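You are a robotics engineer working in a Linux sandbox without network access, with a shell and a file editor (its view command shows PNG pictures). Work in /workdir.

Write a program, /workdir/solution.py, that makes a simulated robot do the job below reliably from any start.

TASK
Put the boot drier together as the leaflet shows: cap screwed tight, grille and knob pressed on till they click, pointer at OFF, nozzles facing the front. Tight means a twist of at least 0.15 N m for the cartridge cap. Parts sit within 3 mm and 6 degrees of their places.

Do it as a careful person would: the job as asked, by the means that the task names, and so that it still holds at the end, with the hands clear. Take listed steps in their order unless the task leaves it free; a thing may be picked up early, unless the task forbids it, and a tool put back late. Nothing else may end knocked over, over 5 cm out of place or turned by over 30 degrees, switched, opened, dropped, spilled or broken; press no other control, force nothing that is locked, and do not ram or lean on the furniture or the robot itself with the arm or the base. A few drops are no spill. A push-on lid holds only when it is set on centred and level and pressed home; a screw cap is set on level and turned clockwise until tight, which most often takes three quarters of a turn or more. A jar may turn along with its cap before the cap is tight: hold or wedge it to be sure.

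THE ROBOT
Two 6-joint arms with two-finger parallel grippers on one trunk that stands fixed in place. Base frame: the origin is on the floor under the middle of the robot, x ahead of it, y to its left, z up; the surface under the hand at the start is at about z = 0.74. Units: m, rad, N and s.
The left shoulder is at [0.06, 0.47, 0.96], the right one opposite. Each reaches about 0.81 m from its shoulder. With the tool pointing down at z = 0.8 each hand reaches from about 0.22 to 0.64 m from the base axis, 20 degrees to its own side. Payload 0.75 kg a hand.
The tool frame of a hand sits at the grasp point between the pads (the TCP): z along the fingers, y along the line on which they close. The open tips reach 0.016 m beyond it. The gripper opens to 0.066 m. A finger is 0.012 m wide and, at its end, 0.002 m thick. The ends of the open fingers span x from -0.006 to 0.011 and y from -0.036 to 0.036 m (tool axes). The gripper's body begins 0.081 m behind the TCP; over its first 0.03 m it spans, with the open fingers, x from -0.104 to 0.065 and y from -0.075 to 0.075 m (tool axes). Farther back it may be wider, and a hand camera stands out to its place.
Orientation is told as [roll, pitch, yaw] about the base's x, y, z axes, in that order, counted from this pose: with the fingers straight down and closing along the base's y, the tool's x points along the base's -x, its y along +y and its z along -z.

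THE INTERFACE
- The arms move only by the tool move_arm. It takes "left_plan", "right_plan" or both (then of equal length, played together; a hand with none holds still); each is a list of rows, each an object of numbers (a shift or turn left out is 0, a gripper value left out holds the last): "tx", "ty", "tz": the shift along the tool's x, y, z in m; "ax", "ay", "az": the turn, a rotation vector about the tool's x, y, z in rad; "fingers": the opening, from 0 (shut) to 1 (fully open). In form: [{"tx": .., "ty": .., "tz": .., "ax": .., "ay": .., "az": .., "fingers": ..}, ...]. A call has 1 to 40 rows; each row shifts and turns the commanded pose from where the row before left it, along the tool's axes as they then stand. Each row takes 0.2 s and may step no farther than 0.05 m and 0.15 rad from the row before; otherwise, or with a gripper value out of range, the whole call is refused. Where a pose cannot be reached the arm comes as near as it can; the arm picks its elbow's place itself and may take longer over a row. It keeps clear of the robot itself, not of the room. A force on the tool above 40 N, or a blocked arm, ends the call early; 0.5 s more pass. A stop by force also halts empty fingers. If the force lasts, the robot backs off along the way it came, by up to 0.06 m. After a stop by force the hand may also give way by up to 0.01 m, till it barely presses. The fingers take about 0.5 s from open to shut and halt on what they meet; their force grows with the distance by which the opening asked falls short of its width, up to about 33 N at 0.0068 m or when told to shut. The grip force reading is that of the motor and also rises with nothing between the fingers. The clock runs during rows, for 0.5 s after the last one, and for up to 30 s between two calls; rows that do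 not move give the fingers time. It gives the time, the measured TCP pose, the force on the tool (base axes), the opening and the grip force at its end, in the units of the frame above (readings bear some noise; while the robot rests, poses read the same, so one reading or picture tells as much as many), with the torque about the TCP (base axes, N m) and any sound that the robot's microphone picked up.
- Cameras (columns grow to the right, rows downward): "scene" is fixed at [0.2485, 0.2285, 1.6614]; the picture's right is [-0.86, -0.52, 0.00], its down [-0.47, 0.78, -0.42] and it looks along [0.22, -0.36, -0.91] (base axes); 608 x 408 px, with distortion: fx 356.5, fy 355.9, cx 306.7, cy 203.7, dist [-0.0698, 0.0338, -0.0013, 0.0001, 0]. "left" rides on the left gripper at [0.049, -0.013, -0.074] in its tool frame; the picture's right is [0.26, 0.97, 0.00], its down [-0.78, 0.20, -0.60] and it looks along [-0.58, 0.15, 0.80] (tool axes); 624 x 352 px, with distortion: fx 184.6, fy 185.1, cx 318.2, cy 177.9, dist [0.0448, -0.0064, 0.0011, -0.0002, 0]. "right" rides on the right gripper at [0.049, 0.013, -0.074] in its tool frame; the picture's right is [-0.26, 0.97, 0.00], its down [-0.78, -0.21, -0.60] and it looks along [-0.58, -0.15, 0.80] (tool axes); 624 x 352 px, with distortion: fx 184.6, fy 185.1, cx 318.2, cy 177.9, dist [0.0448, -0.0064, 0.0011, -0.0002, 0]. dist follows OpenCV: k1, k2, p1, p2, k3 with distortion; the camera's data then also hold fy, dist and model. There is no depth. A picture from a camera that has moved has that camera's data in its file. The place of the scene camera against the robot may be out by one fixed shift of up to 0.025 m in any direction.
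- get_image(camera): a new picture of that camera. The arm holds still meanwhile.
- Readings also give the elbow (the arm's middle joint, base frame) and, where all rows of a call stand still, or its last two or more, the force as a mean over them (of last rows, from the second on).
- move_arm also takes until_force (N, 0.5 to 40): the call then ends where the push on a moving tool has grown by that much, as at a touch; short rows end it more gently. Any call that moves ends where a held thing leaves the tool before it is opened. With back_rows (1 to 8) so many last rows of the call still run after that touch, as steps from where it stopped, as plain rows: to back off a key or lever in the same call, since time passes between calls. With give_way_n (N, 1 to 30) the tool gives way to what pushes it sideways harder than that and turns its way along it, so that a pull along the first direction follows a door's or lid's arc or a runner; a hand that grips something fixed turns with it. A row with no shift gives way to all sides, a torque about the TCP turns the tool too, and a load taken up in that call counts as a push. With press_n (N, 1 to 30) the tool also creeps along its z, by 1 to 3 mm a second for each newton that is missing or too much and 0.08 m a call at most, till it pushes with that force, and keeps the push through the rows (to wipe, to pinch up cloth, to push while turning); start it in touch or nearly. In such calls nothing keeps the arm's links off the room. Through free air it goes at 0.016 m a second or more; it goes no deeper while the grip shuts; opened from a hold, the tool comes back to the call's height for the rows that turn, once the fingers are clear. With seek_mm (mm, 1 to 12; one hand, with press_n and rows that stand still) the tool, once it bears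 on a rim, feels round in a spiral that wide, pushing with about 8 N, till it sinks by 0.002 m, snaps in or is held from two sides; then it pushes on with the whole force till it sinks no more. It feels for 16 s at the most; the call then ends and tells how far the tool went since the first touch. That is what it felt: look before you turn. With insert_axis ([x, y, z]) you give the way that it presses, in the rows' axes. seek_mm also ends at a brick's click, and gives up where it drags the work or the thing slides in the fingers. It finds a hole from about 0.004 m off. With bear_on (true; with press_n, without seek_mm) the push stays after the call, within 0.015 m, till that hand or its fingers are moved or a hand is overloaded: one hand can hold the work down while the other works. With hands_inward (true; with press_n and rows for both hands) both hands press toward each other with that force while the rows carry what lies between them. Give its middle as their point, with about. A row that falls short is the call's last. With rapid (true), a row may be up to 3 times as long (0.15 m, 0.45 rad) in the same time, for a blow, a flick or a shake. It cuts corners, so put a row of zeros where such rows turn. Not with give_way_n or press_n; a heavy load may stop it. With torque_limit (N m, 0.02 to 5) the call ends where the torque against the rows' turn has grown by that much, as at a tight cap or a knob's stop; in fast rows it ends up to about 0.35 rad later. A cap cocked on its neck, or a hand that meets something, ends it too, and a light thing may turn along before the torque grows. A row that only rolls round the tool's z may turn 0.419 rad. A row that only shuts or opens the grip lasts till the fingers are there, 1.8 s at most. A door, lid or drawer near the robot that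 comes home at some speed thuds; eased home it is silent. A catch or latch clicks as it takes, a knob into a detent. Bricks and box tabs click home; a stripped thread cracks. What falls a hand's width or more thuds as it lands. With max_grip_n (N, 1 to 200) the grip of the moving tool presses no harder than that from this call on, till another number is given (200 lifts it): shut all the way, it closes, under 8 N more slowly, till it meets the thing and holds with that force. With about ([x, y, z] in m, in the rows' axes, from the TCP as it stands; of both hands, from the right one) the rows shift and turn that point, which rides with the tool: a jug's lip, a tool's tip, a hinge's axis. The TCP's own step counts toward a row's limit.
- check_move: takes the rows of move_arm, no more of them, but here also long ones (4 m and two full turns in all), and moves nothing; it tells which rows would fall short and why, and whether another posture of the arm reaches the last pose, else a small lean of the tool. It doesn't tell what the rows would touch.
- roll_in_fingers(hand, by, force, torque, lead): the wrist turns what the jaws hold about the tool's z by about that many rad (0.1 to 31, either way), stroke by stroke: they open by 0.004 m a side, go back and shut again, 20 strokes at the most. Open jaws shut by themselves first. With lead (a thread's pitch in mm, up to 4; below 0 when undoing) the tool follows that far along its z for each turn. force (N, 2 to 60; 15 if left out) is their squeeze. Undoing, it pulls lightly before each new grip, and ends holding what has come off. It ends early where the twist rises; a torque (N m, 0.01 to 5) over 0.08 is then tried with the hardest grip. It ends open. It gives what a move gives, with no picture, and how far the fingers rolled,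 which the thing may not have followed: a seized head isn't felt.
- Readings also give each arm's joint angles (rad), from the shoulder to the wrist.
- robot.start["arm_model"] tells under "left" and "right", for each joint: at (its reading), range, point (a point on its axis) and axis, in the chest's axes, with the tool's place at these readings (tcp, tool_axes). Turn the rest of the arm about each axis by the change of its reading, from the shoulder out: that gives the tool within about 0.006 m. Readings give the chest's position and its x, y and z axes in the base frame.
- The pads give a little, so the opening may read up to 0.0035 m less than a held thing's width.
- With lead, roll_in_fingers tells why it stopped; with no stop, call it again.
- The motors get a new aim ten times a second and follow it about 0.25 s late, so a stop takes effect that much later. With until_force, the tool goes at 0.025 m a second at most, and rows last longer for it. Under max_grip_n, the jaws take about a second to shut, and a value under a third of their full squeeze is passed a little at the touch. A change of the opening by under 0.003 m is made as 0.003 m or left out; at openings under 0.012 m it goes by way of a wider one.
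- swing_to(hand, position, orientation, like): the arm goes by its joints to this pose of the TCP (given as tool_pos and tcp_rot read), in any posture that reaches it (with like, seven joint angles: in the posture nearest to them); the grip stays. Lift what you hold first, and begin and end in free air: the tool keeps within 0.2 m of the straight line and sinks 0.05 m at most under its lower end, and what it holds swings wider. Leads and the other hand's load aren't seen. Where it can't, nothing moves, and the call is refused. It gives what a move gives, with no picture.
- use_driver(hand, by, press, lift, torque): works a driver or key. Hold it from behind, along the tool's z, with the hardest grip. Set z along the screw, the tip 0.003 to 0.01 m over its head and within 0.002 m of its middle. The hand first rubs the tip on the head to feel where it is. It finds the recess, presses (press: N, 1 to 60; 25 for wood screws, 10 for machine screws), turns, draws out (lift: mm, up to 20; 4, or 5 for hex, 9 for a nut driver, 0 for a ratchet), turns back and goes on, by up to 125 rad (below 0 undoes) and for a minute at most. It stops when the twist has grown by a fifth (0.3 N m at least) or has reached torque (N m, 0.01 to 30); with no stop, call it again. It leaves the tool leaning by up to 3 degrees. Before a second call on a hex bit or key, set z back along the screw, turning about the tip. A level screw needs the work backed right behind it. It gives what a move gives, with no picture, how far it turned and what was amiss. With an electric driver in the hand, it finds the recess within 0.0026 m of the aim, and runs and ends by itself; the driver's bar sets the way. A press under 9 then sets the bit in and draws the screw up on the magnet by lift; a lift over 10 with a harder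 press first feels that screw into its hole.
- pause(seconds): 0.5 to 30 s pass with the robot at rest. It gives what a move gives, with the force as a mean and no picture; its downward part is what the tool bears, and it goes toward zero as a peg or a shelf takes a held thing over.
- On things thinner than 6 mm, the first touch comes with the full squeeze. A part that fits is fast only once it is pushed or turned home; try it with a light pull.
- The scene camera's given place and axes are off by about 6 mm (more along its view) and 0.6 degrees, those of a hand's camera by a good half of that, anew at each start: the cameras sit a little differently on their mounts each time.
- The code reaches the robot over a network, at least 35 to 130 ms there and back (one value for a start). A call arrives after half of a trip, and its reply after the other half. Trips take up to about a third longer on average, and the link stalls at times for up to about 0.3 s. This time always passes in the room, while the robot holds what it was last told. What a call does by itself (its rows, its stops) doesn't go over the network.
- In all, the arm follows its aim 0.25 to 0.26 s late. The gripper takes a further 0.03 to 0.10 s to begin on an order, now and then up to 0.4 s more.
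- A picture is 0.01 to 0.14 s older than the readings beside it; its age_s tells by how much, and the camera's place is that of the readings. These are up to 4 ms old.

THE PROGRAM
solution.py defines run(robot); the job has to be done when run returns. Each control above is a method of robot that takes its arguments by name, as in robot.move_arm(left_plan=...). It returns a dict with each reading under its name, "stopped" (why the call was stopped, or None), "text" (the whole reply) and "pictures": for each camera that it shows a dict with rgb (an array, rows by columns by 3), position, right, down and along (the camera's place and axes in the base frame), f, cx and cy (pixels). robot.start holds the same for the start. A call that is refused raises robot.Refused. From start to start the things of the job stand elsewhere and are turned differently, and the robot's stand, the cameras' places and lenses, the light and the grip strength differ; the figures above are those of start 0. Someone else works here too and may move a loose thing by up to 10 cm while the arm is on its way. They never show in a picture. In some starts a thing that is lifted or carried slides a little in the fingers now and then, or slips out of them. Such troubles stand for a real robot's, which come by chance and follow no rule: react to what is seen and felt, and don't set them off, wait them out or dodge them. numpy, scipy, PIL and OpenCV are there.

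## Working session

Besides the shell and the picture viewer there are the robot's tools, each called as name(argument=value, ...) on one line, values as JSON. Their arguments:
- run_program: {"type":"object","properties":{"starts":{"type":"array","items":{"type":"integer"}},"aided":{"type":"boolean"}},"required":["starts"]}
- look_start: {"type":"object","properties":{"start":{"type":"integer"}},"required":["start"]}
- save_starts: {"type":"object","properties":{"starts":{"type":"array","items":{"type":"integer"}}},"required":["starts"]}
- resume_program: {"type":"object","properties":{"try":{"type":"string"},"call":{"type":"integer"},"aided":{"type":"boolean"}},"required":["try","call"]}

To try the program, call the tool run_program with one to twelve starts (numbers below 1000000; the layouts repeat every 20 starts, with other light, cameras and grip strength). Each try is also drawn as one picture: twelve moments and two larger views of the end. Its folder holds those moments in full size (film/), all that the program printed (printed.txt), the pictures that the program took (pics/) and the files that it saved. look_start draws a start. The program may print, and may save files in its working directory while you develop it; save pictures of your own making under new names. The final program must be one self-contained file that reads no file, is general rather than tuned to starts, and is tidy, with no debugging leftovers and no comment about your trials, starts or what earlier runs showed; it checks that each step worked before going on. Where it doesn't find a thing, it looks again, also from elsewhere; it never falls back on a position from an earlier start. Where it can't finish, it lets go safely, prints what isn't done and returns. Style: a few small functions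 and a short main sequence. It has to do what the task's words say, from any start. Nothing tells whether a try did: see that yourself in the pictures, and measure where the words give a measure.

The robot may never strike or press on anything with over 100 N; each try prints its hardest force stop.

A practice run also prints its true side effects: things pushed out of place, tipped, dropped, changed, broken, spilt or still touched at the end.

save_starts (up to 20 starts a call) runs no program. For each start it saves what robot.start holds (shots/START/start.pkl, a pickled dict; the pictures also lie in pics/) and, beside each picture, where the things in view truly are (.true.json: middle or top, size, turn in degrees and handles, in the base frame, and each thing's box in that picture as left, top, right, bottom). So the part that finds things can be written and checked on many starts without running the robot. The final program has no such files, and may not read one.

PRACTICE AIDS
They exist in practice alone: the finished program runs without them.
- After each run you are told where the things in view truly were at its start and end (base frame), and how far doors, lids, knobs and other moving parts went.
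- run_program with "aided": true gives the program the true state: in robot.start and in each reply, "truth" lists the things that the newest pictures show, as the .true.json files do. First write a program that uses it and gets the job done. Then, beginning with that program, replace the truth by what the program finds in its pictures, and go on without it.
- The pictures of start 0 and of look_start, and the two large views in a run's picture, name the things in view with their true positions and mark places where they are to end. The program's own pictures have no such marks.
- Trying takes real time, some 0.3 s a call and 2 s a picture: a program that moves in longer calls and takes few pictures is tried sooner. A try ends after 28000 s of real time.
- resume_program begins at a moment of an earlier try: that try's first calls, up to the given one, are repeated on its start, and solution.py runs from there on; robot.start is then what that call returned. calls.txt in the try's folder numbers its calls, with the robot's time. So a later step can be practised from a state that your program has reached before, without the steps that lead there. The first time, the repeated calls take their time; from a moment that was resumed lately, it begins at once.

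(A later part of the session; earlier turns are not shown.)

```bash
cd /workdir && cat src/d_kin.py src/e_arm.py src/f_parts.py
```

```text
# ---------------------------------------------------------------- an arm's joints

LIMITS = np.array([[-3.05, -1.81, 0.04, -3.05, 0.0, -3.05], [3.05, 1.22, 3.1, 3.05, 2.19, 3.05]])
UPPER, CRANK, FORE, HAND = 0.30584, 0.1958, 0.3, 0.1998  # link lengths; the upper arm is cranked
FLANGE = rot(1, np.pi / 2)


def forward(q):
    """Pose of the tool in the shoulder's frame."""
    fore = rot(2, q[0]) @ rot(1, q[1] + q[2] - np.pi / 2)
    R = fore @ rot(0, q[3]) @ rot(1, q[4]) @ rot(0, q[5]) @ FLANGE
    return pose(elbow_at(q) + FORE * fore[:, 0] + HAND * R[:, 2], R)


def elbow_at(q):
    return UPPER * (rot(2, q[0]) @ rot(1, q[1] + CRANK))[:, 2]


def inverse(T):
    """Joint angles for a tool pose in the shoulder's frame; the arm is straight if it is too far."""
    wrist = T[:3, 3] - HAND * T[:3, 2]
    bend = np.arccos(np.clip((wrist @ wrist - UPPER ** 2 - FORE ** 2) / (2 * UPPER * FORE), -1, 1))
    waist = np.arctan2(wrist[1], wrist[0])
    upper = np.arctan2(norm(wrist[:2]), wrist[2]) - np.arctan2(FORE * np.sin(bend), UPPER + FORE * np.cos(bend))
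    R = (rot(2, waist) @ rot(1, upper + bend - np.pi / 2)).T @ T[:3, :3] @ FLANGE.T
    return np.array([waist, upper - CRANK, bend + CRANK, np.arctan2(R[1, 0], -R[2, 0]),
                     np.arccos(np.clip(R[0, 0], -1, 1)), np.arctan2(R[0, 1], R[0, 2])])


def rows_through(poses):
    """Rows for move_arm that lead from the first of the poses through the others."""
    return [dict(zip(("tx", "ty", "tz", "ax", "ay", "az"), untwist(inv(a) @ b).tolist()))
            for a, b in zip(poses, poses[1:])]


def between(qa, qb, step, turn):
    """Joint angles on the way from qa to qb, the tool moving about step and turn at most each time."""
    poses = [forward(q) for q in np.linspace(qa, qb, 5)]
    moves = np.array([untwist(inv(a) @ b) for a, b in zip(poses, poses[1:])])
    count = 4 * max(norm(moves[:, :3]).max() / step, norm(moves[:, 3:]).max() / turn)
    return list(np.linspace(qa, qb, int(count) + 2)[1:])

# ---------------------------------------------------------------- an arm

BENCH = 0.74
WIDE = 66 * MM  # the jaws' full opening
DOWN = np.diag([-1.0, 1.0, -1.0])
PLAY = np.array([5, 31, 13, 5, 6.5, 6]) * 1e-3  # how far each joint's aim can move before friction yields


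def camera_pose(picture):
    axes = np.array([picture["right"], picture["down"], picture["along"]]).T
    return pose(picture["position"], Rotation.from_matrix(axes).as_matrix())


class Arm:
    """One arm: its calibration, its hand camera, and moves that make up for the joints' friction."""

    def __init__(self, robot, hand):
        start = robot.start
        self.robot, self.hand, self.side = robot, hand, 1 if hand == "left" else -1
        self.shoulder = pose(np.add(start["arm_model"][hand]["point"][1], start["chest position"]))
        self.part, self.grip, self.held, self.clicked, self.wood = None, None, None, False, np.zeros(2)
        self.note(start)
        self.aim, self.lead, self.way = self.q, np.zeros(6), np.zeros(6)
        self.mount, self.offsets, self.tweak = raised(self.shoulder, -BENCH), np.zeros(6), np.eye(4)
        self.eye = inv(self.shoulder @ forward(self.q)) @ camera_pose(start["pictures"][hand])
        self.locate_eye(start["pictures"][hand])

    def note(self, reply):
        R = Rotation.from_euler("xyz", reply[self.hand + "_tcp_rot"]).as_matrix() @ DOWN
        self.q = inverse(inv(self.shoulder) @ pose(reply[self.hand + "_tool_pos"], R))
        self.opening, self.reply = reply[self.hand + "_opening"], reply
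        self.clicked |= any(sound in str(reply.get("heard")) for sound in ("snap", "click"))

    def tool(self, q=None):
        return self.mount @ forward((self.q if q is None else q) + self.offsets) @ self.tweak

    def joints(self, T):
        return inverse(inv(self.mount) @ T @ inv(self.tweak)) - self.offsets

    def picture(self):
        return self.robot.get_image(camera=self.hand)["pictures"][self.hand]

    def view(self, picture, q=None):
        return View(picture, self.tool(q) @ self.eye, apply(inv(self.eye), finger_hulls(self.opening)), self.wood)

    def look(self):
        return self.view(self.picture())

    def locate_eye(self, picture):
        """Finds where the camera really sits on the hand, from the fingers in its picture."""
        view, marks, told = View(picture, np.eye(4)), finger_marks(self.opening), inv(self.eye)
        guesses = likely_poses([view], marks, [told], lattice(*[span(9 * MM, 0.9 * MM)] * 3), blur=1.0)
        fit = best_fit(view, marks, guesses, [4 * MM] * 3 + [0.3 * DEG] * 3, expected=told, pivot=self.eye)
        if fit.score > 0.6:
            self.eye = inv(fit.pose)

    def calibrate(self, sightings):
        """Fits the arm's errors to sightings of the drier: (joint angles, camera pose, weight)."""
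        spread = np.array([0.04] * 6 + [1, 1, 0.006, 0.008, 0.008, 1] + [0.0015] * 3 + [0.004] * 3)
        level = flat(*self.mount[:2, 3], yaw_of(self.mount), self.shoulder[2, 3] - BENCH)
        noise = np.diag([0.4 * MM] * 3 + [0.0015] * 3) ** 2
        roots = [np.linalg.cholesky(np.linalg.inv(np.linalg.inv(w + np.eye(6)) + noise)).T for _, _, w in sightings]

        def misfit(x):
            self.offsets, self.mount, self.tweak = x[:6], level @ twist(x[6:12]), twist(x[12:])
            return np.concatenate([x / spread] + [root @ untwist(self.tool(q) @ self.eye @ inv(camera))
                                                  for (q, camera, _), root in zip(sightings, roots)])
        misfit(least_squares(misfit, np.zeros(18), loss="soft_l1", f_scale=2, x_scale=spread.clip(0, 0.05)).x)

    def send(self, rows, **options):
        """Plays the rows; tells why they were stopped, if they were."""
        for k in range(0, len(rows), 40):
            try:
                self.note(self.robot.move_arm(**{self.hand + "_plan": rows[k:k + 40]}, **options))
            except self.robot.Refused as refusal:
                raise Trouble("a move was refused: " + str(refusal))
            if self.reply["stopped"] or "out of reach" in self.reply["text"]:
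                return self.reply["stopped"] or "out of reach"

    def follow(self, path, step=35 * MM, touching=False, **options):
        """Goes through the joint angles of the path, each joint's aim leading by its play.

        Unless it may be touching something, it learns from where it ends how far the aims must lead.
        """
        aims, q, lag, way = [self.aim], self.q, self.aim - self.q, self.way
        for goal in path:
            moves = np.abs(goal - q) > 0.8e-3
            way = np.where(moves, np.sign(goal - q), way)
            lag = np.where(moves, self.lead + way * PLAY / 2, lag)
            if np.abs(q + lag - aims[-1]).max() > 3e-3:
                aims += between(aims[-1], q + lag, 35 * MM, 0.12)
            before, q = q, np.where(moves, goal, q)
            aims += between(aims[-1], q + lag, step, min(0.12, 6 * step))
        stopped = self.send(rows_through([forward(aim) for aim in aims + aims[-1:]]), **options)
        self.way = way
        if stopped or np.abs(aims[-1] - self.q - lag).max() > 0.08:
            self.lost_aim()
            return stopped
        self.aim, stuck = aims[-1], np.abs(self.q - before) < 0.8e-3
        self.lead = np.where(moves & (not touching), self.aim - self.q - way * PLAY * np.where(stuck, 0.35, 0.5), self.lead)

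    def lost_aim(self):
        """Reckons the aim anew after the robot has changed it by itself."""
        if "now the measured one" in self.reply["text"]:
            self.aim = self.q
        else:
            self.aim, self.lead = self.q + self.way * PLAY / 2, np.zeros(6)

    def line(self, T, step=8 * MM, **options):
        """Moves the tool straight to T."""
        here = self.tool()
        x = untwist(inv(here) @ T)
        parts = int(norm(x[:3]) / max(step, 8 * MM)) + 1
        return self.follow([self.joints(here @ twist(x * (k + 1) / parts)) for k in range(parts)], step, **options)

    def miss(self, T, point=np.zeros(3)):
        """How far a point that rides with the tool is from where it would be with the tool at T."""
        return apply(self.tool(), point) - apply(T, point)

    def settle(self, T, back, within, point=np.zeros(3)):
        """Comes to T; while it misses by more than within (sideways, up), it comes again from back."""
        stopped = self.line(T, 5 * MM)
        for _ in range(4):
            miss = self.miss(T, point)
            LOG('    settle', miss * 1000)  #D
            if stopped or norm(miss[:2]) < within[0] and abs(miss[2]) < within[1]:
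                break
            stopped = self.follow([self.joints(back), self.joints(T)], 6 * MM)
        return stopped

    def push(self, force, rows=3, **options):
        """Lets the robot press straight down with that force."""
        self.send([{"tz": 0.0}] * rows, press_n=force, insert_axis=(-self.tool()[2, :3]).tolist(), **options)
        self.lost_aim()

    def roll(self, angle, torque):
        """Turns the wrist till the twist grows by torque; gives how far it went, and whether the twist stopped it."""
        before, count = self.q[5], int(abs(angle) / 0.085) + 1
        stopped = self.send([{"az": angle / count}] * count + [{"tz": 0.0}], torque_limit=torque)
        self.aim, self.way[5] = self.aim + np.eye(6)[5] * angle, np.sign(angle)
        if stopped:
            self.lost_aim()
        LOG('   stroke %.2f' % (self.q[5] - before), self.tool()[:3, 3] * 1000, self.reply[self.hand + '_torque'], self.reply[self.hand + '_wrist_force'], '%.1f' % (self.opening / MM))  #D
        return self.q[5] - before, "torque" in str(stopped)

    def jaws(self, opening):
        self.send([{"fingers": float(np.clip(opening / WIDE, 0, 1))}, {"tz": 0.0}])

    def holds(self, grip):
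        return -4.5 * MM < self.opening - grip.width < 3 * MM

# ---------------------------------------------------------------- the parts and their places (mm)

ROUND = 24  # turns at which a round part is tried


class Part:
    """A part: its looks, its place on the drier, how it can be held, and where it is now.

    place is x, y and the height of its foot; it meets its neighbour depth above that. It looks
    the same at so many turns. A grip is: the direction in which the jaws close (degrees from the
    part's y), the width there, the fingertips' place (to the side, ahead, up), and its cost.
    """

    def __init__(self, name, shape, colour, size, place, depth, turns, grips, fastening=None):
        self.name, self.shape, self.colour, self.turns, self.grips = name, shape, colour, turns, grips
        self.size, self.place, self.depth = np.array(size) * MM, pose(np.array(place) * MM), depth * MM
        self.fastening, self.pose, self.lost_at = fastening, None, None
        self.fitted, self.amiss, self.failed = False, False, []  # amiss: fast on the drier, but not right
        steps = [np.linspace(-s / 2, s / 2, int(s / 0.02) + 2) for s in self.size]
        self.corners = lattice(*steps) + UP * self.size[2] / 2

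    def lose(self):
        self.pose, self.lost_at, self.fitted = None, self.pose[:3, 3], False


def across(angle, width, height, aside=0, cost=0):
    """Grips whose fingertips are up to aside from the part's middle."""
    return [(angle, width, (x, 0, height), cost) for x in np.unique(np.linspace(-aside, aside, 5))]


def all_round(width, *place):
    return [(angle, width, place, 0) for angle in range(0, 180, 360 // ROUND)]


def parts_in_order():
    duct_grips = across(0, 27.5, 140) + across(90, 41.6, 140) + across(0, 36, 110) + across(90, 50, 110)
    nozzle_grips = across(90, 49.5, 12) + across(90, 46.5, 36, cost=1.5)
    return [
        Part("filter", FILTER, GREY, (56, 42, 20), (0, 40.1, 50), 10, 2,
             across(0, 42, 14, 12) + across(90, 56, 14, 10, cost=1)),
        Part("grille", GRILLE, GREY, (65, 51, 15), (0, 40.1, 60.3), 10.2, 2, across(0, 51, 8, 15), "click"),
        Part("cartridge", CARTRIDGE, GREEN, (25, 25, 50), (*NECK, 30), 40, ROUND, all_round(25, 0, 0, 44)),
        Part("cap", CAP, GREEN, (42, 42, 27), (*NECK, 60.5), 9.5, ROUND, all_round(42, -2, 0, 17), "screw"),
        Part("drip catcher", CATCHER, GREY, (100, 50, 18), (0, -40, 53.5), 6.5, 2, across(0, 50, 13, 25)),
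        Part("knob", KNOB, ORANGE, (32, 32, 20), (*SHAFT, 61), 9, 1, all_round(31.5, 0, 0, 10), "click"),
        *[Part("air duct", DUCT, GREY, (50, 36, 159), (x, 40.1, 34), 26, 2, duct_grips) for x in (-80, 80)],
        Part("brace", BRACE, GREY, (214, 40, 14), (0, 40.1, 159), 34, 2,
             across(0, 21.5, 7, 30) + [(90, 5, (0, end, 7), 2) for end in (104.4, -104.4)]),
        *[Part("shoe nozzle", NOZZLE, ORANGE, (50, 44, 69), (x, 40.1, 172), 21, 1, nozzle_grips) for x in (-80, 80)]]


def block(T, size, foot=(0, 0, 0)):
    """A box of that size, standing on the point foot of the frame T."""
    return inv(T @ pose(np.add(foot, UP * size[2] / 2))), np.divide(size, 2)


class Scene:
    """Where everything is believed to be."""

    def __init__(self):
        self.drier, self.leaflet, self.stand = np.eye(4), flat(0, 0.13), flat(0, -0.2)
        self.parts, self.front = parts_in_order(), flat(0, -0.08)

    def mark_front(self):
        """The bench is trusted to reach as far to the front as the foremost thing on it."""
        feet = [apply(part.pose, part.corners) for part in self.others()] + [[[0, -0.08, 0]]]
        self.front = self.stand @ flat(0, apply(inv(self.stand), np.concatenate(feet))[:, 1].min())

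    def others(self, *without):
        return [part for part in self.parts if part.pose is not None and part not in without]

    def blocks(self, *without):
        """Boxes to keep clear of. Beside the work area, unknown things are allowed for."""
        here, leaning = np.eye(4), pose(R=rot(0, -20 * DEG))
        boxes = [block(here, (3, 3, 1), (0, 0, -1)), block(self.stand, (3, 1, 0.07), (0, -0.5, 0)),
                 block(here, (2, 3, 0.03), (-1.33, 0, 0)), block(here, (2, 3, 0.13), (-1.40, 0, 0)),
                 block(here, (2, 3, 0.025), (1.35, 0, 0)), block(here, (3, 1, 0.5), (0, 0.86, 0)),
                 block(flat(0.72, 0.25) @ leaning, (1, 0.1, 0.305), (0, 0.05, 0)),
                 block(self.leaflet @ leaning, (0.42, 0.1, 0.305), (0, 0.05, 0)),
                 block(self.drier, (0.27, 0.16, TOP)),
                 block(self.drier, (0.028, 0.028, 0.07), np.r_[NECK, 0] * MM),
                 block(self.drier, (0.006, 0.006, 0.07), np.r_[SHAFT, 0] * MM)]
        boxes += [block(part.pose, part.size) for part in self.others(*without)]
        for part in self.parts:
            if part.lost_at is not None:
                boxes.append(block(flat(*part.lost_at[:2]), part.size + [0.22, 0.22, 0]))
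        return tuple(map(np.array, zip(*boxes)))

    def assembly(self):
        """The shape of the drier with all that is on it so far."""
        return Shape(BASE.piece(np.eye(4)), *[part.shape.piece(part.place) for part in self.parts if part.fitted])

    def elbow_room(self, places, *without):
        """How far each place on the bench is from the drier, the leaflet and the other parts."""
        boxes = [block(self.drier, (0.27, 0.16, 1)), block(self.leaflet, (0.42, 0.3, 1), (0, 0.15, 0)),
                 block(self.stand, (3, 1, 1), (0, -0.5, 0))]
        boxes += [block(part.pose, part.size) for part in self.others(*without)]
        return np.min([norm(np.maximum(np.abs(apply(frame, places)) - half, 0)) for frame, half in boxes], 0)

    def screens(self, *without, fitted=True):
        """Triangles that may hide things from a camera; with or without the drier and what is on it."""
        return np.concatenate([apply(self.drier, DECK) if fitted else NO_TRIANGLES] + [
            apply(part.pose, part.shape.triangles) for part in self.others(*without) if fitted or not part.fitted])

    def move_drier(self, T):
        self.drier = T
        for part in self.parts:
            part.pose = T @ part.place if part.fitted else part.pose


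DECK = Shape(skin([oblong(268, 158, 0, 12), oblong(268, 158, 59, 12)], [RIDGE] * 2)).triangles
```

```bash
cd /workdir && cat src/g_plan.py src/h_find.py
```

```text
# ---------------------------------------------------------------- planning

TIP = np.array([2.0, 0, 13]) * MM  # where the fingers pinch, in the tool frame
LEANS = np.array([0, 8, -8, 15, -15, 22, -22, 28, -28, 35, -35, 42, 50]) * DEG  # positive: the camera's side is low
REACH = 0.582  # of the wrist from the shoulder, on the way
STANDOFF = 70 * MM
STROKE = 180 * DEG  # of the wrist, in screwing
STAND = np.array([0.187, 0.842])  # x and z within which the robot keeps its hands off its own stand
NO_POINTS = np.zeros((0, 3))


def cloud(*cuts):
    """Points on a solid that is given by its cuts (z, x0, x1, y0, y1), in mm."""
    points = []
    for a, b in zip(cuts, cuts[1:]):
        for z, x0, x1, y0, y1 in np.linspace(a, b, int(abs(b[0] - a[0]) / 12) + 2):
            layer = lattice(*(np.linspace(u, v, int((v - u) / 12) + 2) for u, v in ((x0, x1), (y0, y1))), [z])
            points.append(layer[np.isin(layer[:, 0], (x0, x1)) | np.isin(layer[:, 1], (y0, y1)) | (z == cuts[0][0])])
    return np.concatenate(points) * MM


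FINGER = cloud((16.7, -2.5, 7, 0, 3), (-30, -19, 17, 5, 17.5), (-55, -28, 21, 7, 22), (-77, -20, 14, 7, 26))
BODY = np.concatenate([
    cloud((-77, -26, 13, -75, 75), (-106, -26, 13, -75, 75)),
    cloud((-94, -92, -80, -22, 22), (-118, -104, -26, -22, 22), (-140, -80, -60, -22, 22)),
    cloud((-71, 48, 58, -24, 24), (-84, 14, 66, -24, 24), (-96, 14, 58, -24, 24)),
    cloud((-115, -28, 22, -20, 20), (-150, -32, 32, -32, 32), (-215, -36, 36, -36, 36))])


def gaps(points, blocks):
    """Each point's distance to the nearest of the boxes."""
    frames, halves = blocks
    middle = points.mean(0)
    near = norm(np.maximum(np.abs(frames[:, :3] @ np.r_[middle, 1]) - halves, 0)) < norm(points - middle).max() + 0.04
    beyond = np.abs(frames[near, :3, :3] @ points.T + frames[near, :3, 3:]) - halves[near, :, None]
    distance = np.sqrt((np.maximum(beyond, 0) ** 2).sum(1)) + np.minimum(beyond.max(1), 0)
    return distance.min(0, initial=0.04)


def room(arm, q, blocks, opening, load=NO_POINTS):
    """How far the hand with its forearm, and the fingers with their load, are from the boxes."""
    T, finger = arm.tool(q), FINGER + [0, opening / 2, 0]
    fingers = np.concatenate([finger, finger * [1, -1, 1]])
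    forearm = np.linspace(apply(T, -UP * HAND), apply(arm.mount, elbow_at(q)), 10)
    stand = (apply(arm.shoulder @ forward(q), np.concatenate([fingers, BODY]))[:, ::2] - STAND).max(1).min()
    return (min(gaps(apply(T, BODY), blocks).min(), gaps(forearm, (blocks[0], blocks[1] + 0.035)).min()),
            min(gaps(apply(T, np.concatenate([fingers, load])), blocks).min(), stand))


def strain(q):
    """How awkward a posture is."""
    if q[2] < 0.6 or q[4] < 0.35 or abs(q[3]) > 1.4 or (q < LIMITS[0] + 0.08).any() or (q > LIMITS[1] - 0.08).any():
        return np.inf
    return 0.6 * max(0.0, (0.95 - q[2]) / 0.35) ** 2 + max(0.0, 0.8 - q[4]) + 0.3 * max(0.0, abs(q[5]) - 2)


def on_drier(T):
    return T[2, 3] > TOP / 4


def backed(T, distance=STANDOFF):
    return T @ pose(-UP * distance)


def lifted(q, rise):
    """The posture with the hand higher, drawn in as far as the arm's reach needs."""
    T = forward(q)
    wrist = T[:3, 3] - HAND * T[:3, 2]
    z = min(wrist[2] + rise, 0.45)
    reach = np.clip(norm(wrist) - 0.1 * rise, REACH, REACH + 0.01)
    share = min(1.0, np.sqrt(reach ** 2 - z ** 2) / norm(wrist[:2]))
    return inverse(pose(np.r_[wrist[:2] * share, z] - wrist) @ T)


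def route(arm, start, end, blocks, opening, load=NO_POINTS):
    """A path between two postures that keeps clear of the boxes, or None."""
    def corners(q):
        return apply(arm.tool(q), np.array([[0, 0, 0.015], [-0.1, 0, -0.1], [0.06, 0, -0.08]]))

    def clear(qa, qb):
        for q in between(qa, qb, 15 * MM, 0.1):
            needed = np.min([gap + 0.1 * norm(corners(q) - at).max() for gap, at in ends], 0).clip(None, 20 * MM)
            if q[4] < 0.2 or (room(arm, q, blocks, opening, load) < needed).any():
                return False
        return True

    def vias(q):
        found = [(0, q)]
        for rise in (0.03, 0.06, 0.1, 0.15, 0.2, 0.25, 0.3):
            if clear(q, lifted(q, rise)):
                found.append((rise, lifted(q, rise)))
        return found

    ends = [(np.minimum(gap, 0.5 * gap) - 3 * MM, corners(q)) for q in (start, end)
            for gap in [np.array(room(arm, q, blocks, opening, load))]]
    if clear(start, end):
        return [end]
    pairs = sorted(itertools.product(vias(start), vias(end)), key=lambda pair: pair[0][0] + pair[1][0])
    for (_, up), (_, down) in pairs:
        if clear(up, down):
            return [up, down, end]
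    for (_, up), (_, down) in pairs[::-1][:8]:
        middle = (up + down) / 2 * [1, 0, 0, 0, 0, 1] + [0, -0.4, 1.6, 0, 1.9, 0]
        if clear(up, middle) and clear(middle, down):
            return [up, middle, down, end]


class Grip:
    """A way to hold a part: the tool's pose in the part's frame, and the opening to come with."""

    def __init__(self, angle, width, place, cost, lean, spare):
        aside, ahead, height = place
        self.width, self.lean, self.open = width, lean, min(width + spare, WIDE)
        self.pinch = flat(0, 0, angle * DEG) @ pose((aside, ahead, height + 4 * MM * np.sin(abs(lean))))
        self.pose = self.pinch @ pose(R=rot(1, -lean) @ DOWN) @ pose(-TIP)
        self.cost = cost + (lean / 0.55) ** 2 + (aside / 0.03) ** 2 + 1.5 * (spare < 10 * MM)
        self.desc = 'angle %d w %.0f h %.0f aside %.0f ahead %.0f lean %.0f open %.0f' % (angle, width / MM, height / MM, aside / MM, ahead / MM, lean / DEG, self.open / MM)  #D


def grips_for(part):
    """All ways to hold the part, the plainest first."""
    itself = tuple(np.array([x]) for x in block(np.eye(4), part.size))
    grips = [Grip(angle + flip, width * MM, np.multiply(place, MM), cost, lean, spare * MM)
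             for angle, width, place, cost in part.grips for flip in (0, 180) for lean in LEANS for spare in (16, 8)]
    return sorted((grip for grip in grips if gaps(apply(grip.pose, BODY), itself).min() > 6 * MM),
                  key=lambda grip: grip.cost)


class Carry:
    """One move of a part: which arm, how it holds it, and the part's pose at the end."""

    def __init__(self, cost=np.inf, part=None, arm=None, grip=None, goal=None):
        self.cost, self.part, self.arm, self.grip, self.goal = cost, part, arm, grip, goal


class Planner:
    """Finds ways to move one part among the rest."""

    def __init__(self, arms, scene, part, *ignored):
        self.arms, self.scene, self.part = arms, scene, part
        self.blocks, self.grips, self.known = scene.blocks(part, *ignored), grips_for(part), {}

    def rate(self, arm, T, opening, rise):
        """How awkward it is to take or leave the part with the tool at T."""
        key = arm.hand, opening, rise, np.rint(T * 1e5).astype(int).tobytes()
            poses = [backed(T, gap) for gap in np.linspace(0, STANDOFF, 5)] + [raised(T, rise)]
            postures = [arm.joints(P) for P in poses]
            cost, tight = max(map(strain, postures)), 0
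            for q in postures:
                if cost < np.inf:
                    body, fingers = room(arm, q, self.blocks, opening)
                    cost = cost if body > 5 * MM and fingers > -1 * MM else np.inf
                    tight = max(tight, 1 - body / 0.03, 2 - body / 0.01, 0.7 - fingers / 0.008 if rise < 0.03 else 0)
            self.known[key] = cost + 2 * tight ** 2

    def taking(self, arm, grip, start):
        T = start @ grip.pose
        failures = sum(hand == arm.hand and norm(untwist(inv(tried) @ T) * [5, 5, 5, 1, 1, 1]) < 0.12
                       for hand, tried in self.part.failed)
        return self.rate(arm, T, grip.open, 20 * MM) + 2 * failures

    def leaving(self, arm, grip, goal):
        """The cost of the best of the turns at which the part looks the same, and its pose."""
        screwing = self.part.fastening == "screw" and on_drier(goal)
        if screwing and grip.lean:
            return np.inf, goal
        rated = []
        for k in range(self.part.turns):
            T = goal @ flat(0, 0, 2 * np.pi * k / self.part.turns)
            rated.append((max(self.rate(arm, T @ flat(0, 0, turn) @ grip.pose, grip.width + 8 * MM, self.part.depth + 25 * MM)
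                              for turn in span(STROKE / 2 * screwing, STROKE / 4)), T))
        return min(rated, key=lambda pair: pair[0])

    def pressing(self):
        """The arm and the grip with which shut fingertips get over the part's middle most upright."""
        grips = [Grip(angle, 0, (0, 0, self.part.size[2] + 8 * MM), 0, lean, 0)
                 for angle in range(0, 360, 15) for lean in LEANS]
        return min(itertools.product(self.arms, grips), key=lambda pair: 3 * pair[1].cost + self.rate(
            pair[0], self.part.pose @ pair[1].pose, WIDE, 30 * MM))

    def passable(self, arm, grip, start, goal):
        ends = (raised(start, 20 * MM), raised(goal, self.part.depth + 25 * MM))
        return route(arm, *(arm.joints(T @ grip.pose) for T in ends), self.blocks,
                     grip.width, apply(inv(grip.pose), self.part.corners))

    def direct(self, start, goal, most=np.inf, choices=None):
        """The best single carry from start to goal that costs less than most."""
        best = Carry(most)
        for grip, arm in choices or itertools.product(self.grips, self.arms):
            cost = grip.cost + (self.taking(arm, grip, start) if grip.cost < best.cost else 0)
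            if cost < best.cost:
                more, T = self.leaving(arm, grip, goal)
                if cost + more < best.cost and self.passable(arm, grip, start, T):
                    best = Carry(cost + more, self.part, arm, grip, T)
        return best if best.arm else Carry()

    def free_poses(self, shun=()):
        """Poses of the part on free places of the bench, the roomiest first, away from the points to shun."""
        points = lattice(span(0.28, 0.02), span(0.2, 0.02), [0.0])
        free = np.minimum(self.scene.elbow_room(points, self.part), -apply(inv(self.scene.leaflet), points)[:, 1])
        free[apply(inv(self.scene.front), points)[:, 1] < 15 * MM] = 0
        for point in shun:
            free[norm(points[:, :2] - point) < 0.15] = 0
        for _ in range(12):
            spot = points[free.argmax()]
            free[norm(points - spot) < 0.05] = 0
            for yaw in np.arange(0, 360 / self.part.turns, 22.5) * DEG:
                corners = apply(flat(*spot[:2], yaw, 0.02), self.part.corners)
                if gaps(corners, self.blocks).min() > 12 * MM and apply(inv(self.scene.front), corners)[:, 1].min() > -10 * MM:
                    yield flat(*spot[:2], yaw)

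    def best_few(self, rate):
        """The cheapest pairs of a grip and an arm by that rating, with their costs; some for each arm."""
        few = []
        for arm in self.arms:
            rated = sorted(((grip.cost + rate(arm, grip), grip, arm) for grip in self.grips), key=lambda r: r[0])
            few += [r for r in rated[:16] if r[0] < np.inf]
        return sorted(few, key=lambda r: r[0])

    def ends(self, goal):
        """The best ways to take the part where it is, and to leave it at the goal."""
        return (self.best_few(lambda arm, grip: self.taking(arm, grip, self.part.pose)),
                self.best_few(lambda arm, grip: self.leaving(arm, grip, goal)[0]))

    def aside(self, shun):
        """The best carry to a free place away from the points to shun."""
        firsts = [(grip, arm) for _, grip, arm in self.best_few(lambda arm, grip: self.taking(arm, grip, self.part.pose))]
        return cheapest(self.direct(self.part.pose, T, np.inf, firsts) for T in self.free_poses(shun) if firsts)

    def stopover(self, goal, most=np.inf):
        """The first of two carries to the goal by way of a free place, if both cost less than most."""
        start, best = self.part.pose, Carry(most)
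        firsts, seconds = ([(grip, arm) for _, grip, arm in few] for few in self.ends(goal))
        for T in self.free_poses() if firsts and seconds else []:
            second = self.direct(T, goal, best.cost, seconds)
            first = self.direct(start, T, best.cost - second.cost, firsts) if second.arm else Carry()
            if first.arm:
                best = Carry(first.cost + second.cost, self.part, first.arm, first.grip, first.goal)
        return best if best.arm else Carry()


def cheapest(carries):
    return min(carries, key=lambda carry: carry.cost, default=Carry())


def making_room(arms, scene, part, place):
    """The best move for one of the loose parts that keep the hand from this part or from its place."""
    def cost_without(others):
        pairs = itertools.product(*Planner(arms, scene, part, *others).ends(place))
        return min((a[0] + b[0] + 3 * (a[2] is not b[2]) for a, b in pairs), default=99)

    ends = np.array([part.pose[:2, 3], place[:2, 3]])
    near = [other for other in scene.others(part)
            if not (other.fitted or other.amiss) and norm(ends - other.pose[:2, 3]).min() < 0.16]
    least = cost_without(near)
    for other in list(near):
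        if cost_without(set(near) - {other}) < least + 1:
            near.remove(other)
    return cheapest(Planner(arms, scene, other).aside(ends) for other in near)


def next_carry(arms, scene, parts):
    """The best next move for one of these like parts: to its place, to a better start, or making room."""
    places = [scene.drier @ part.place for part in parts]
    planners = [Planner(arms, scene, part) for part in parts]
    best = cheapest(planner.direct(planner.part.pose, place) for planner in planners for place in places)
    for planner, place in itertools.product(planners, places):
        if best.cost > 2.5:
            best = cheapest([best, planner.stopover(place, best.cost - 0.5)])
    for part, place in zip(parts, places):
        if best.cost > 5:
            best = cheapest([best, making_room(arms, scene, part, place)])
    if not best.arm:
        raise Trouble("there is no way to get the " + parts[0].name + " to its place")
    return best

# ---------------------------------------------------------------- finding the drier

LOOSE = [20 * MM] * 3 + [0.1] * 3


def facing(x, y, yaw, lean, height=0.24):
    """A tool pose at that height from which the point x, y of the bench is in good view.

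    At yaw 0 the camera looks to the back; angles are in degrees.
    """
    R = rot(2, (90 + yaw) * DEG) @ rot(1, -lean * DEG) @ DOWN
    return pose(np.array([x, y, 0]) + R[:, 2] * height / R[2, 2], R)


def search_drier(view, around, reach, turn):
    """The drier's best fit within so much of a pose; None if it is not in view."""
    guesses = [around @ flat(0, 0, yaw) for yaw in span(turn, 4 * DEG)]
    shifts = lattice(span(reach, 5 * MM), span(reach, 5 * MM), span(15 * MM, 15 * MM))
    likely = likely_poses([view], BASE, guesses, shifts, keep=6, blur=2.5, cull=reach < 0.06)
    fit = best_fit(view, BASE, likely, LOOSE, reaches=(8, 6, 4, 3, 2, 2))
    return fit if fit.score > 0.5 and fit.count > 120 else None


def first_sight(arm):
    """Looks for the drier ahead of the robot, and moves the arm's frame onto it."""
    for x, y, turn in ((0.42, 0, 12), (0.34, 0, 12), (0.5, 0, 24), (0.42, 0.12, 44), (0.42, -0.12, 44)):
        ahead = flat(x, y, -90 * DEG)
        arm.follow([arm.joints(ahead @ facing(-0.13 * arm.side, -0.01, -10 * arm.side, 5, 0.33))])
        picture = arm.picture()
        fit = search_drier(arm.view(picture), ahead, 0.13, turn * DEG)
        if fit:
            camera = inv(fit.pose) @ arm.view(picture).camera
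            arm.mount = inv(flat(*fit.pose[:2, 3], yaw_of(fit.pose))) @ arm.mount
            return picture, (arm.q, camera, fit.weight)
    raise Trouble("the drier's base is not to be seen")


def tour(arm):
    """Calibrates the arm on the drier while it takes pictures of its side of the bench."""
    picture, sighting = first_sight(arm)
    shots, sightings = [(picture, arm.q)], [sighting]
    arm.calibrate(sightings)
    for x, y, yaw, lean in ((0.1, -0.1, 0, -5), (0.2, -0.05, 40, 0), (0.2, 0.03, 90, 5), (0.03, 0.13, 55, 18),
                            (0.18, 0.14, 0, 8), (0.15, 0.02, -60, -10)):
        T = facing(-x * arm.side, y, -yaw * arm.side, lean)
        q = lifted(arm.joints(T), 0)
        arm.follow([q])
        shots.append((arm.picture(), arm.q))
        view = arm.view(*shots[-1])
        fit = search_drier(view, np.eye(4), 0.04, 4 * DEG)
        if fit:
            sightings.append((arm.q, inv(fit.pose) @ view.camera, fit.weight))
            arm.calibrate(sightings)
    sightings = []
    for picture, q in shots:
        view = arm.view(picture, q)
        fit = Fit(view, BASE, np.eye(4), LOOSE, reaches=(5, 3, 2, 2))
        if fit.score > 0.6 and fit.count > 120:
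            sightings.append((q, inv(fit.pose) @ view.camera, fit.weight))
    arm.calibrate(sightings)
    bench = lattice(span(0.3, 0.01), span(0.15, 0.01), [0])
    views = [arm.view(*shot) for shot in shots]
    arm.wood = np.median(np.concatenate([view.lookup(view.hue(), bench[view.sees(bench, DECK)]) for view in views]), 0)
    return [arm.view(*shot) for shot in shots]


# ---------------------------------------------------------------- finding the parts

CELL = 4 * MM
LAYER = 10 * MM
AREA = span(0.4, CELL), np.arange(-0.24, 0.3, CELL)


def best_views(views, shape, T, screens, count):
    """The views that show most of the shape at T."""
    points = apply(T, shape.a[::max(1, len(shape.a) // 40)])
    worth = [view.sees(points, screens).mean() / norm(points.mean(0) - view.camera[:3, 3]) for view in views]
    return [views[k] for k in np.argsort(worth)[::-1][:count] if worth[k] > 0]


def agreement(views, shape, T, slack, screens):
    """How well the shape at T fits the views, from 0 to 1, and its pose by all of them."""
    fits = [Fit(view, shape, T, slack, screens, reaches=(3, 2, 2)) for view in views]
    worth = np.array([fit.score * fit.count for fit in fits])
    step = worth @ [untwist(inv(T) @ fit.pose) for fit in fits] / (worth.sum() + 1e-9) if fits else np.zeros(6)
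    return worth.sum() / (sum(fit.count for fit in fits) + 8), T @ twist(step)


def find_leaflet(views, scene):
    """The leaflet's pose; without a good fit, it is taken to stand right behind the drier."""
    screens, middle = scene.screens(), flat(0, 0.19)
    views = best_views(views, LEAFLET, middle, screens, 6)
    likely = likely_poses(views, LEAFLET, [middle @ flat(0, 0, yaw) for yaw in span(9 * DEG, 3 * DEG)],
                          lattice(span(0.2, 8 * MM), span(0.08, 6 * MM), [0]), screens, blur=3, cull=False)
    score, T = max((agreement(views, LEAFLET, T, [6 * MM, 6 * MM, MM, 0.003, 0.003, 0.03], screens) for T in likely),
                   key=lambda pair: pair[0])
    LOG('leaflet %.2f' % score, T[:2, 3] * 1000)  #D
    return T if score > 0.36 else flat(0, 0.13)


def colour_space(views, scene):
    """For every cell above the bench, how grey, green and orange it looks from all sides."""
    cells = lattice(*AREA, np.arange(17) * LAYER).astype(np.float32)
    total, count = 0, 0.3
    for view in views:
        behind = view.shows(apply(inv(view.camera), apply(scene.drier, DECK)))
        vivid = view.colour_maps().max(2, initial=0, where=[False, True, True])
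        weight = view.clear() * np.maximum(1 - behind, vivid)
        image = np.dstack([view.colour_maps() * weight[..., None], weight])
        seen = in_batches(lambda some: view.lookup(image, some), cells, 20000)
        total, count = total + seen[:, :3], count + seen[:, 3:]
    return (total / count).reshape(len(AREA[0]), len(AREA[1]), -1, 3)


def coloured_like(space, part, rest):
    """For every place on the bench: how well the part, resting so, matches the colours, and at which turn."""
    body, ways = apply(rest, part.shape.samples(48)), circle(1, 0, n=16)
    half = np.abs(body).max(0) + 12 * MM
    rim = np.clip(ways * half * 1.25, -half, half)
    points, weights = np.r_[body, rim], np.r_[np.full(len(body), 0.6 / len(body)), np.full(len(rim), -0.4 / len(rim))]
    padded = np.pad(space[..., part.colour], [(40, 40), (40, 40), (0, 0)])
    yaws, (nx, ny) = np.arange(0, 2 * np.pi / min(part.turns, 2), 6 * MM / half[:2].max()), space.shape[:2]
    merit = np.zeros((len(yaws), nx, ny), np.float32)
    for layer, yaw in zip(merit, yaws):
        for (i, j, k), weight in zip(np.rint(points @ rot(2, yaw).T / [CELL, CELL, LAYER]).astype(int), weights):
            layer += weight * padded[40 + i:40 + i + nx, 40 + j:40 + j + ny, np.clip(k, 0, space.shape[2] - 1)]
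    return merit.max(0).ravel(), yaws[merit.argmax(0)].ravel()


def find_part(views, space, scene, part):
    """The likeliest pose of the part on a free piece of the bench, and how sure that is."""
    places, screens, rest = lattice(*AREA, [0]), scene.screens(part), np.eye(4)
    merit, yaws = coloured_like(space, part, rest)
    merit[scene.elbow_room(places, part) < part.size.min() / 2 - 4 * MM] = -1
    best = 0, None
    for _ in range(8):
        k = merit.argmax()
        if 0.4 + merit[k] > max(0.5, best[0] + 0.35):
            guess = flat(*places[k, :2], yaws[k]) @ rest
            near = best_views(views, part.shape, guess, screens, 4)
            turns = span(4 * DEG, 2 * DEG) if part.size[0] > 0.2 else np.arange(0, 360 / part.turns, 12) * DEG
            likely = likely_poses(near, part.shape, [guess @ flat(0, 0, turn) for turn in turns],
                                  lattice(*[span(12 * MM, 2 * MM)] * 2, [0]), screens, keep=2)
            for T in likely:
                score, T = agreement(near, part.shape, T, [2 * MM, 2 * MM, MM, 0.005, 0.005, 0.1], screens)
                score *= min(1, 0.4 + merit[k]) * (1 if abs(T[0, 3]) < 0.34 else 0.7)
                best = max(best, (score, T), key=lambda pair: pair[0])
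        merit[norm(places - places[k]) < 25 * MM] = -1
    return best


def find_missing(views, scene):
    """Looks in the views for all parts whose place is not known, the large ones first."""
    space = colour_space(views, scene)
    for part in sorted(scene.parts, key=lambda part: -part.size.prod()):
        if part.pose is None:
            score, T = find_part(views, space, scene, part)
            LOG('  find', part.name, '%.2f' % score, T is not None and np.r_[T[:3, 3] * 1000, yaw_of(T) / DEG])  #D
            if score > 0.47:
                part.pose, part.lost_at = T, None
```

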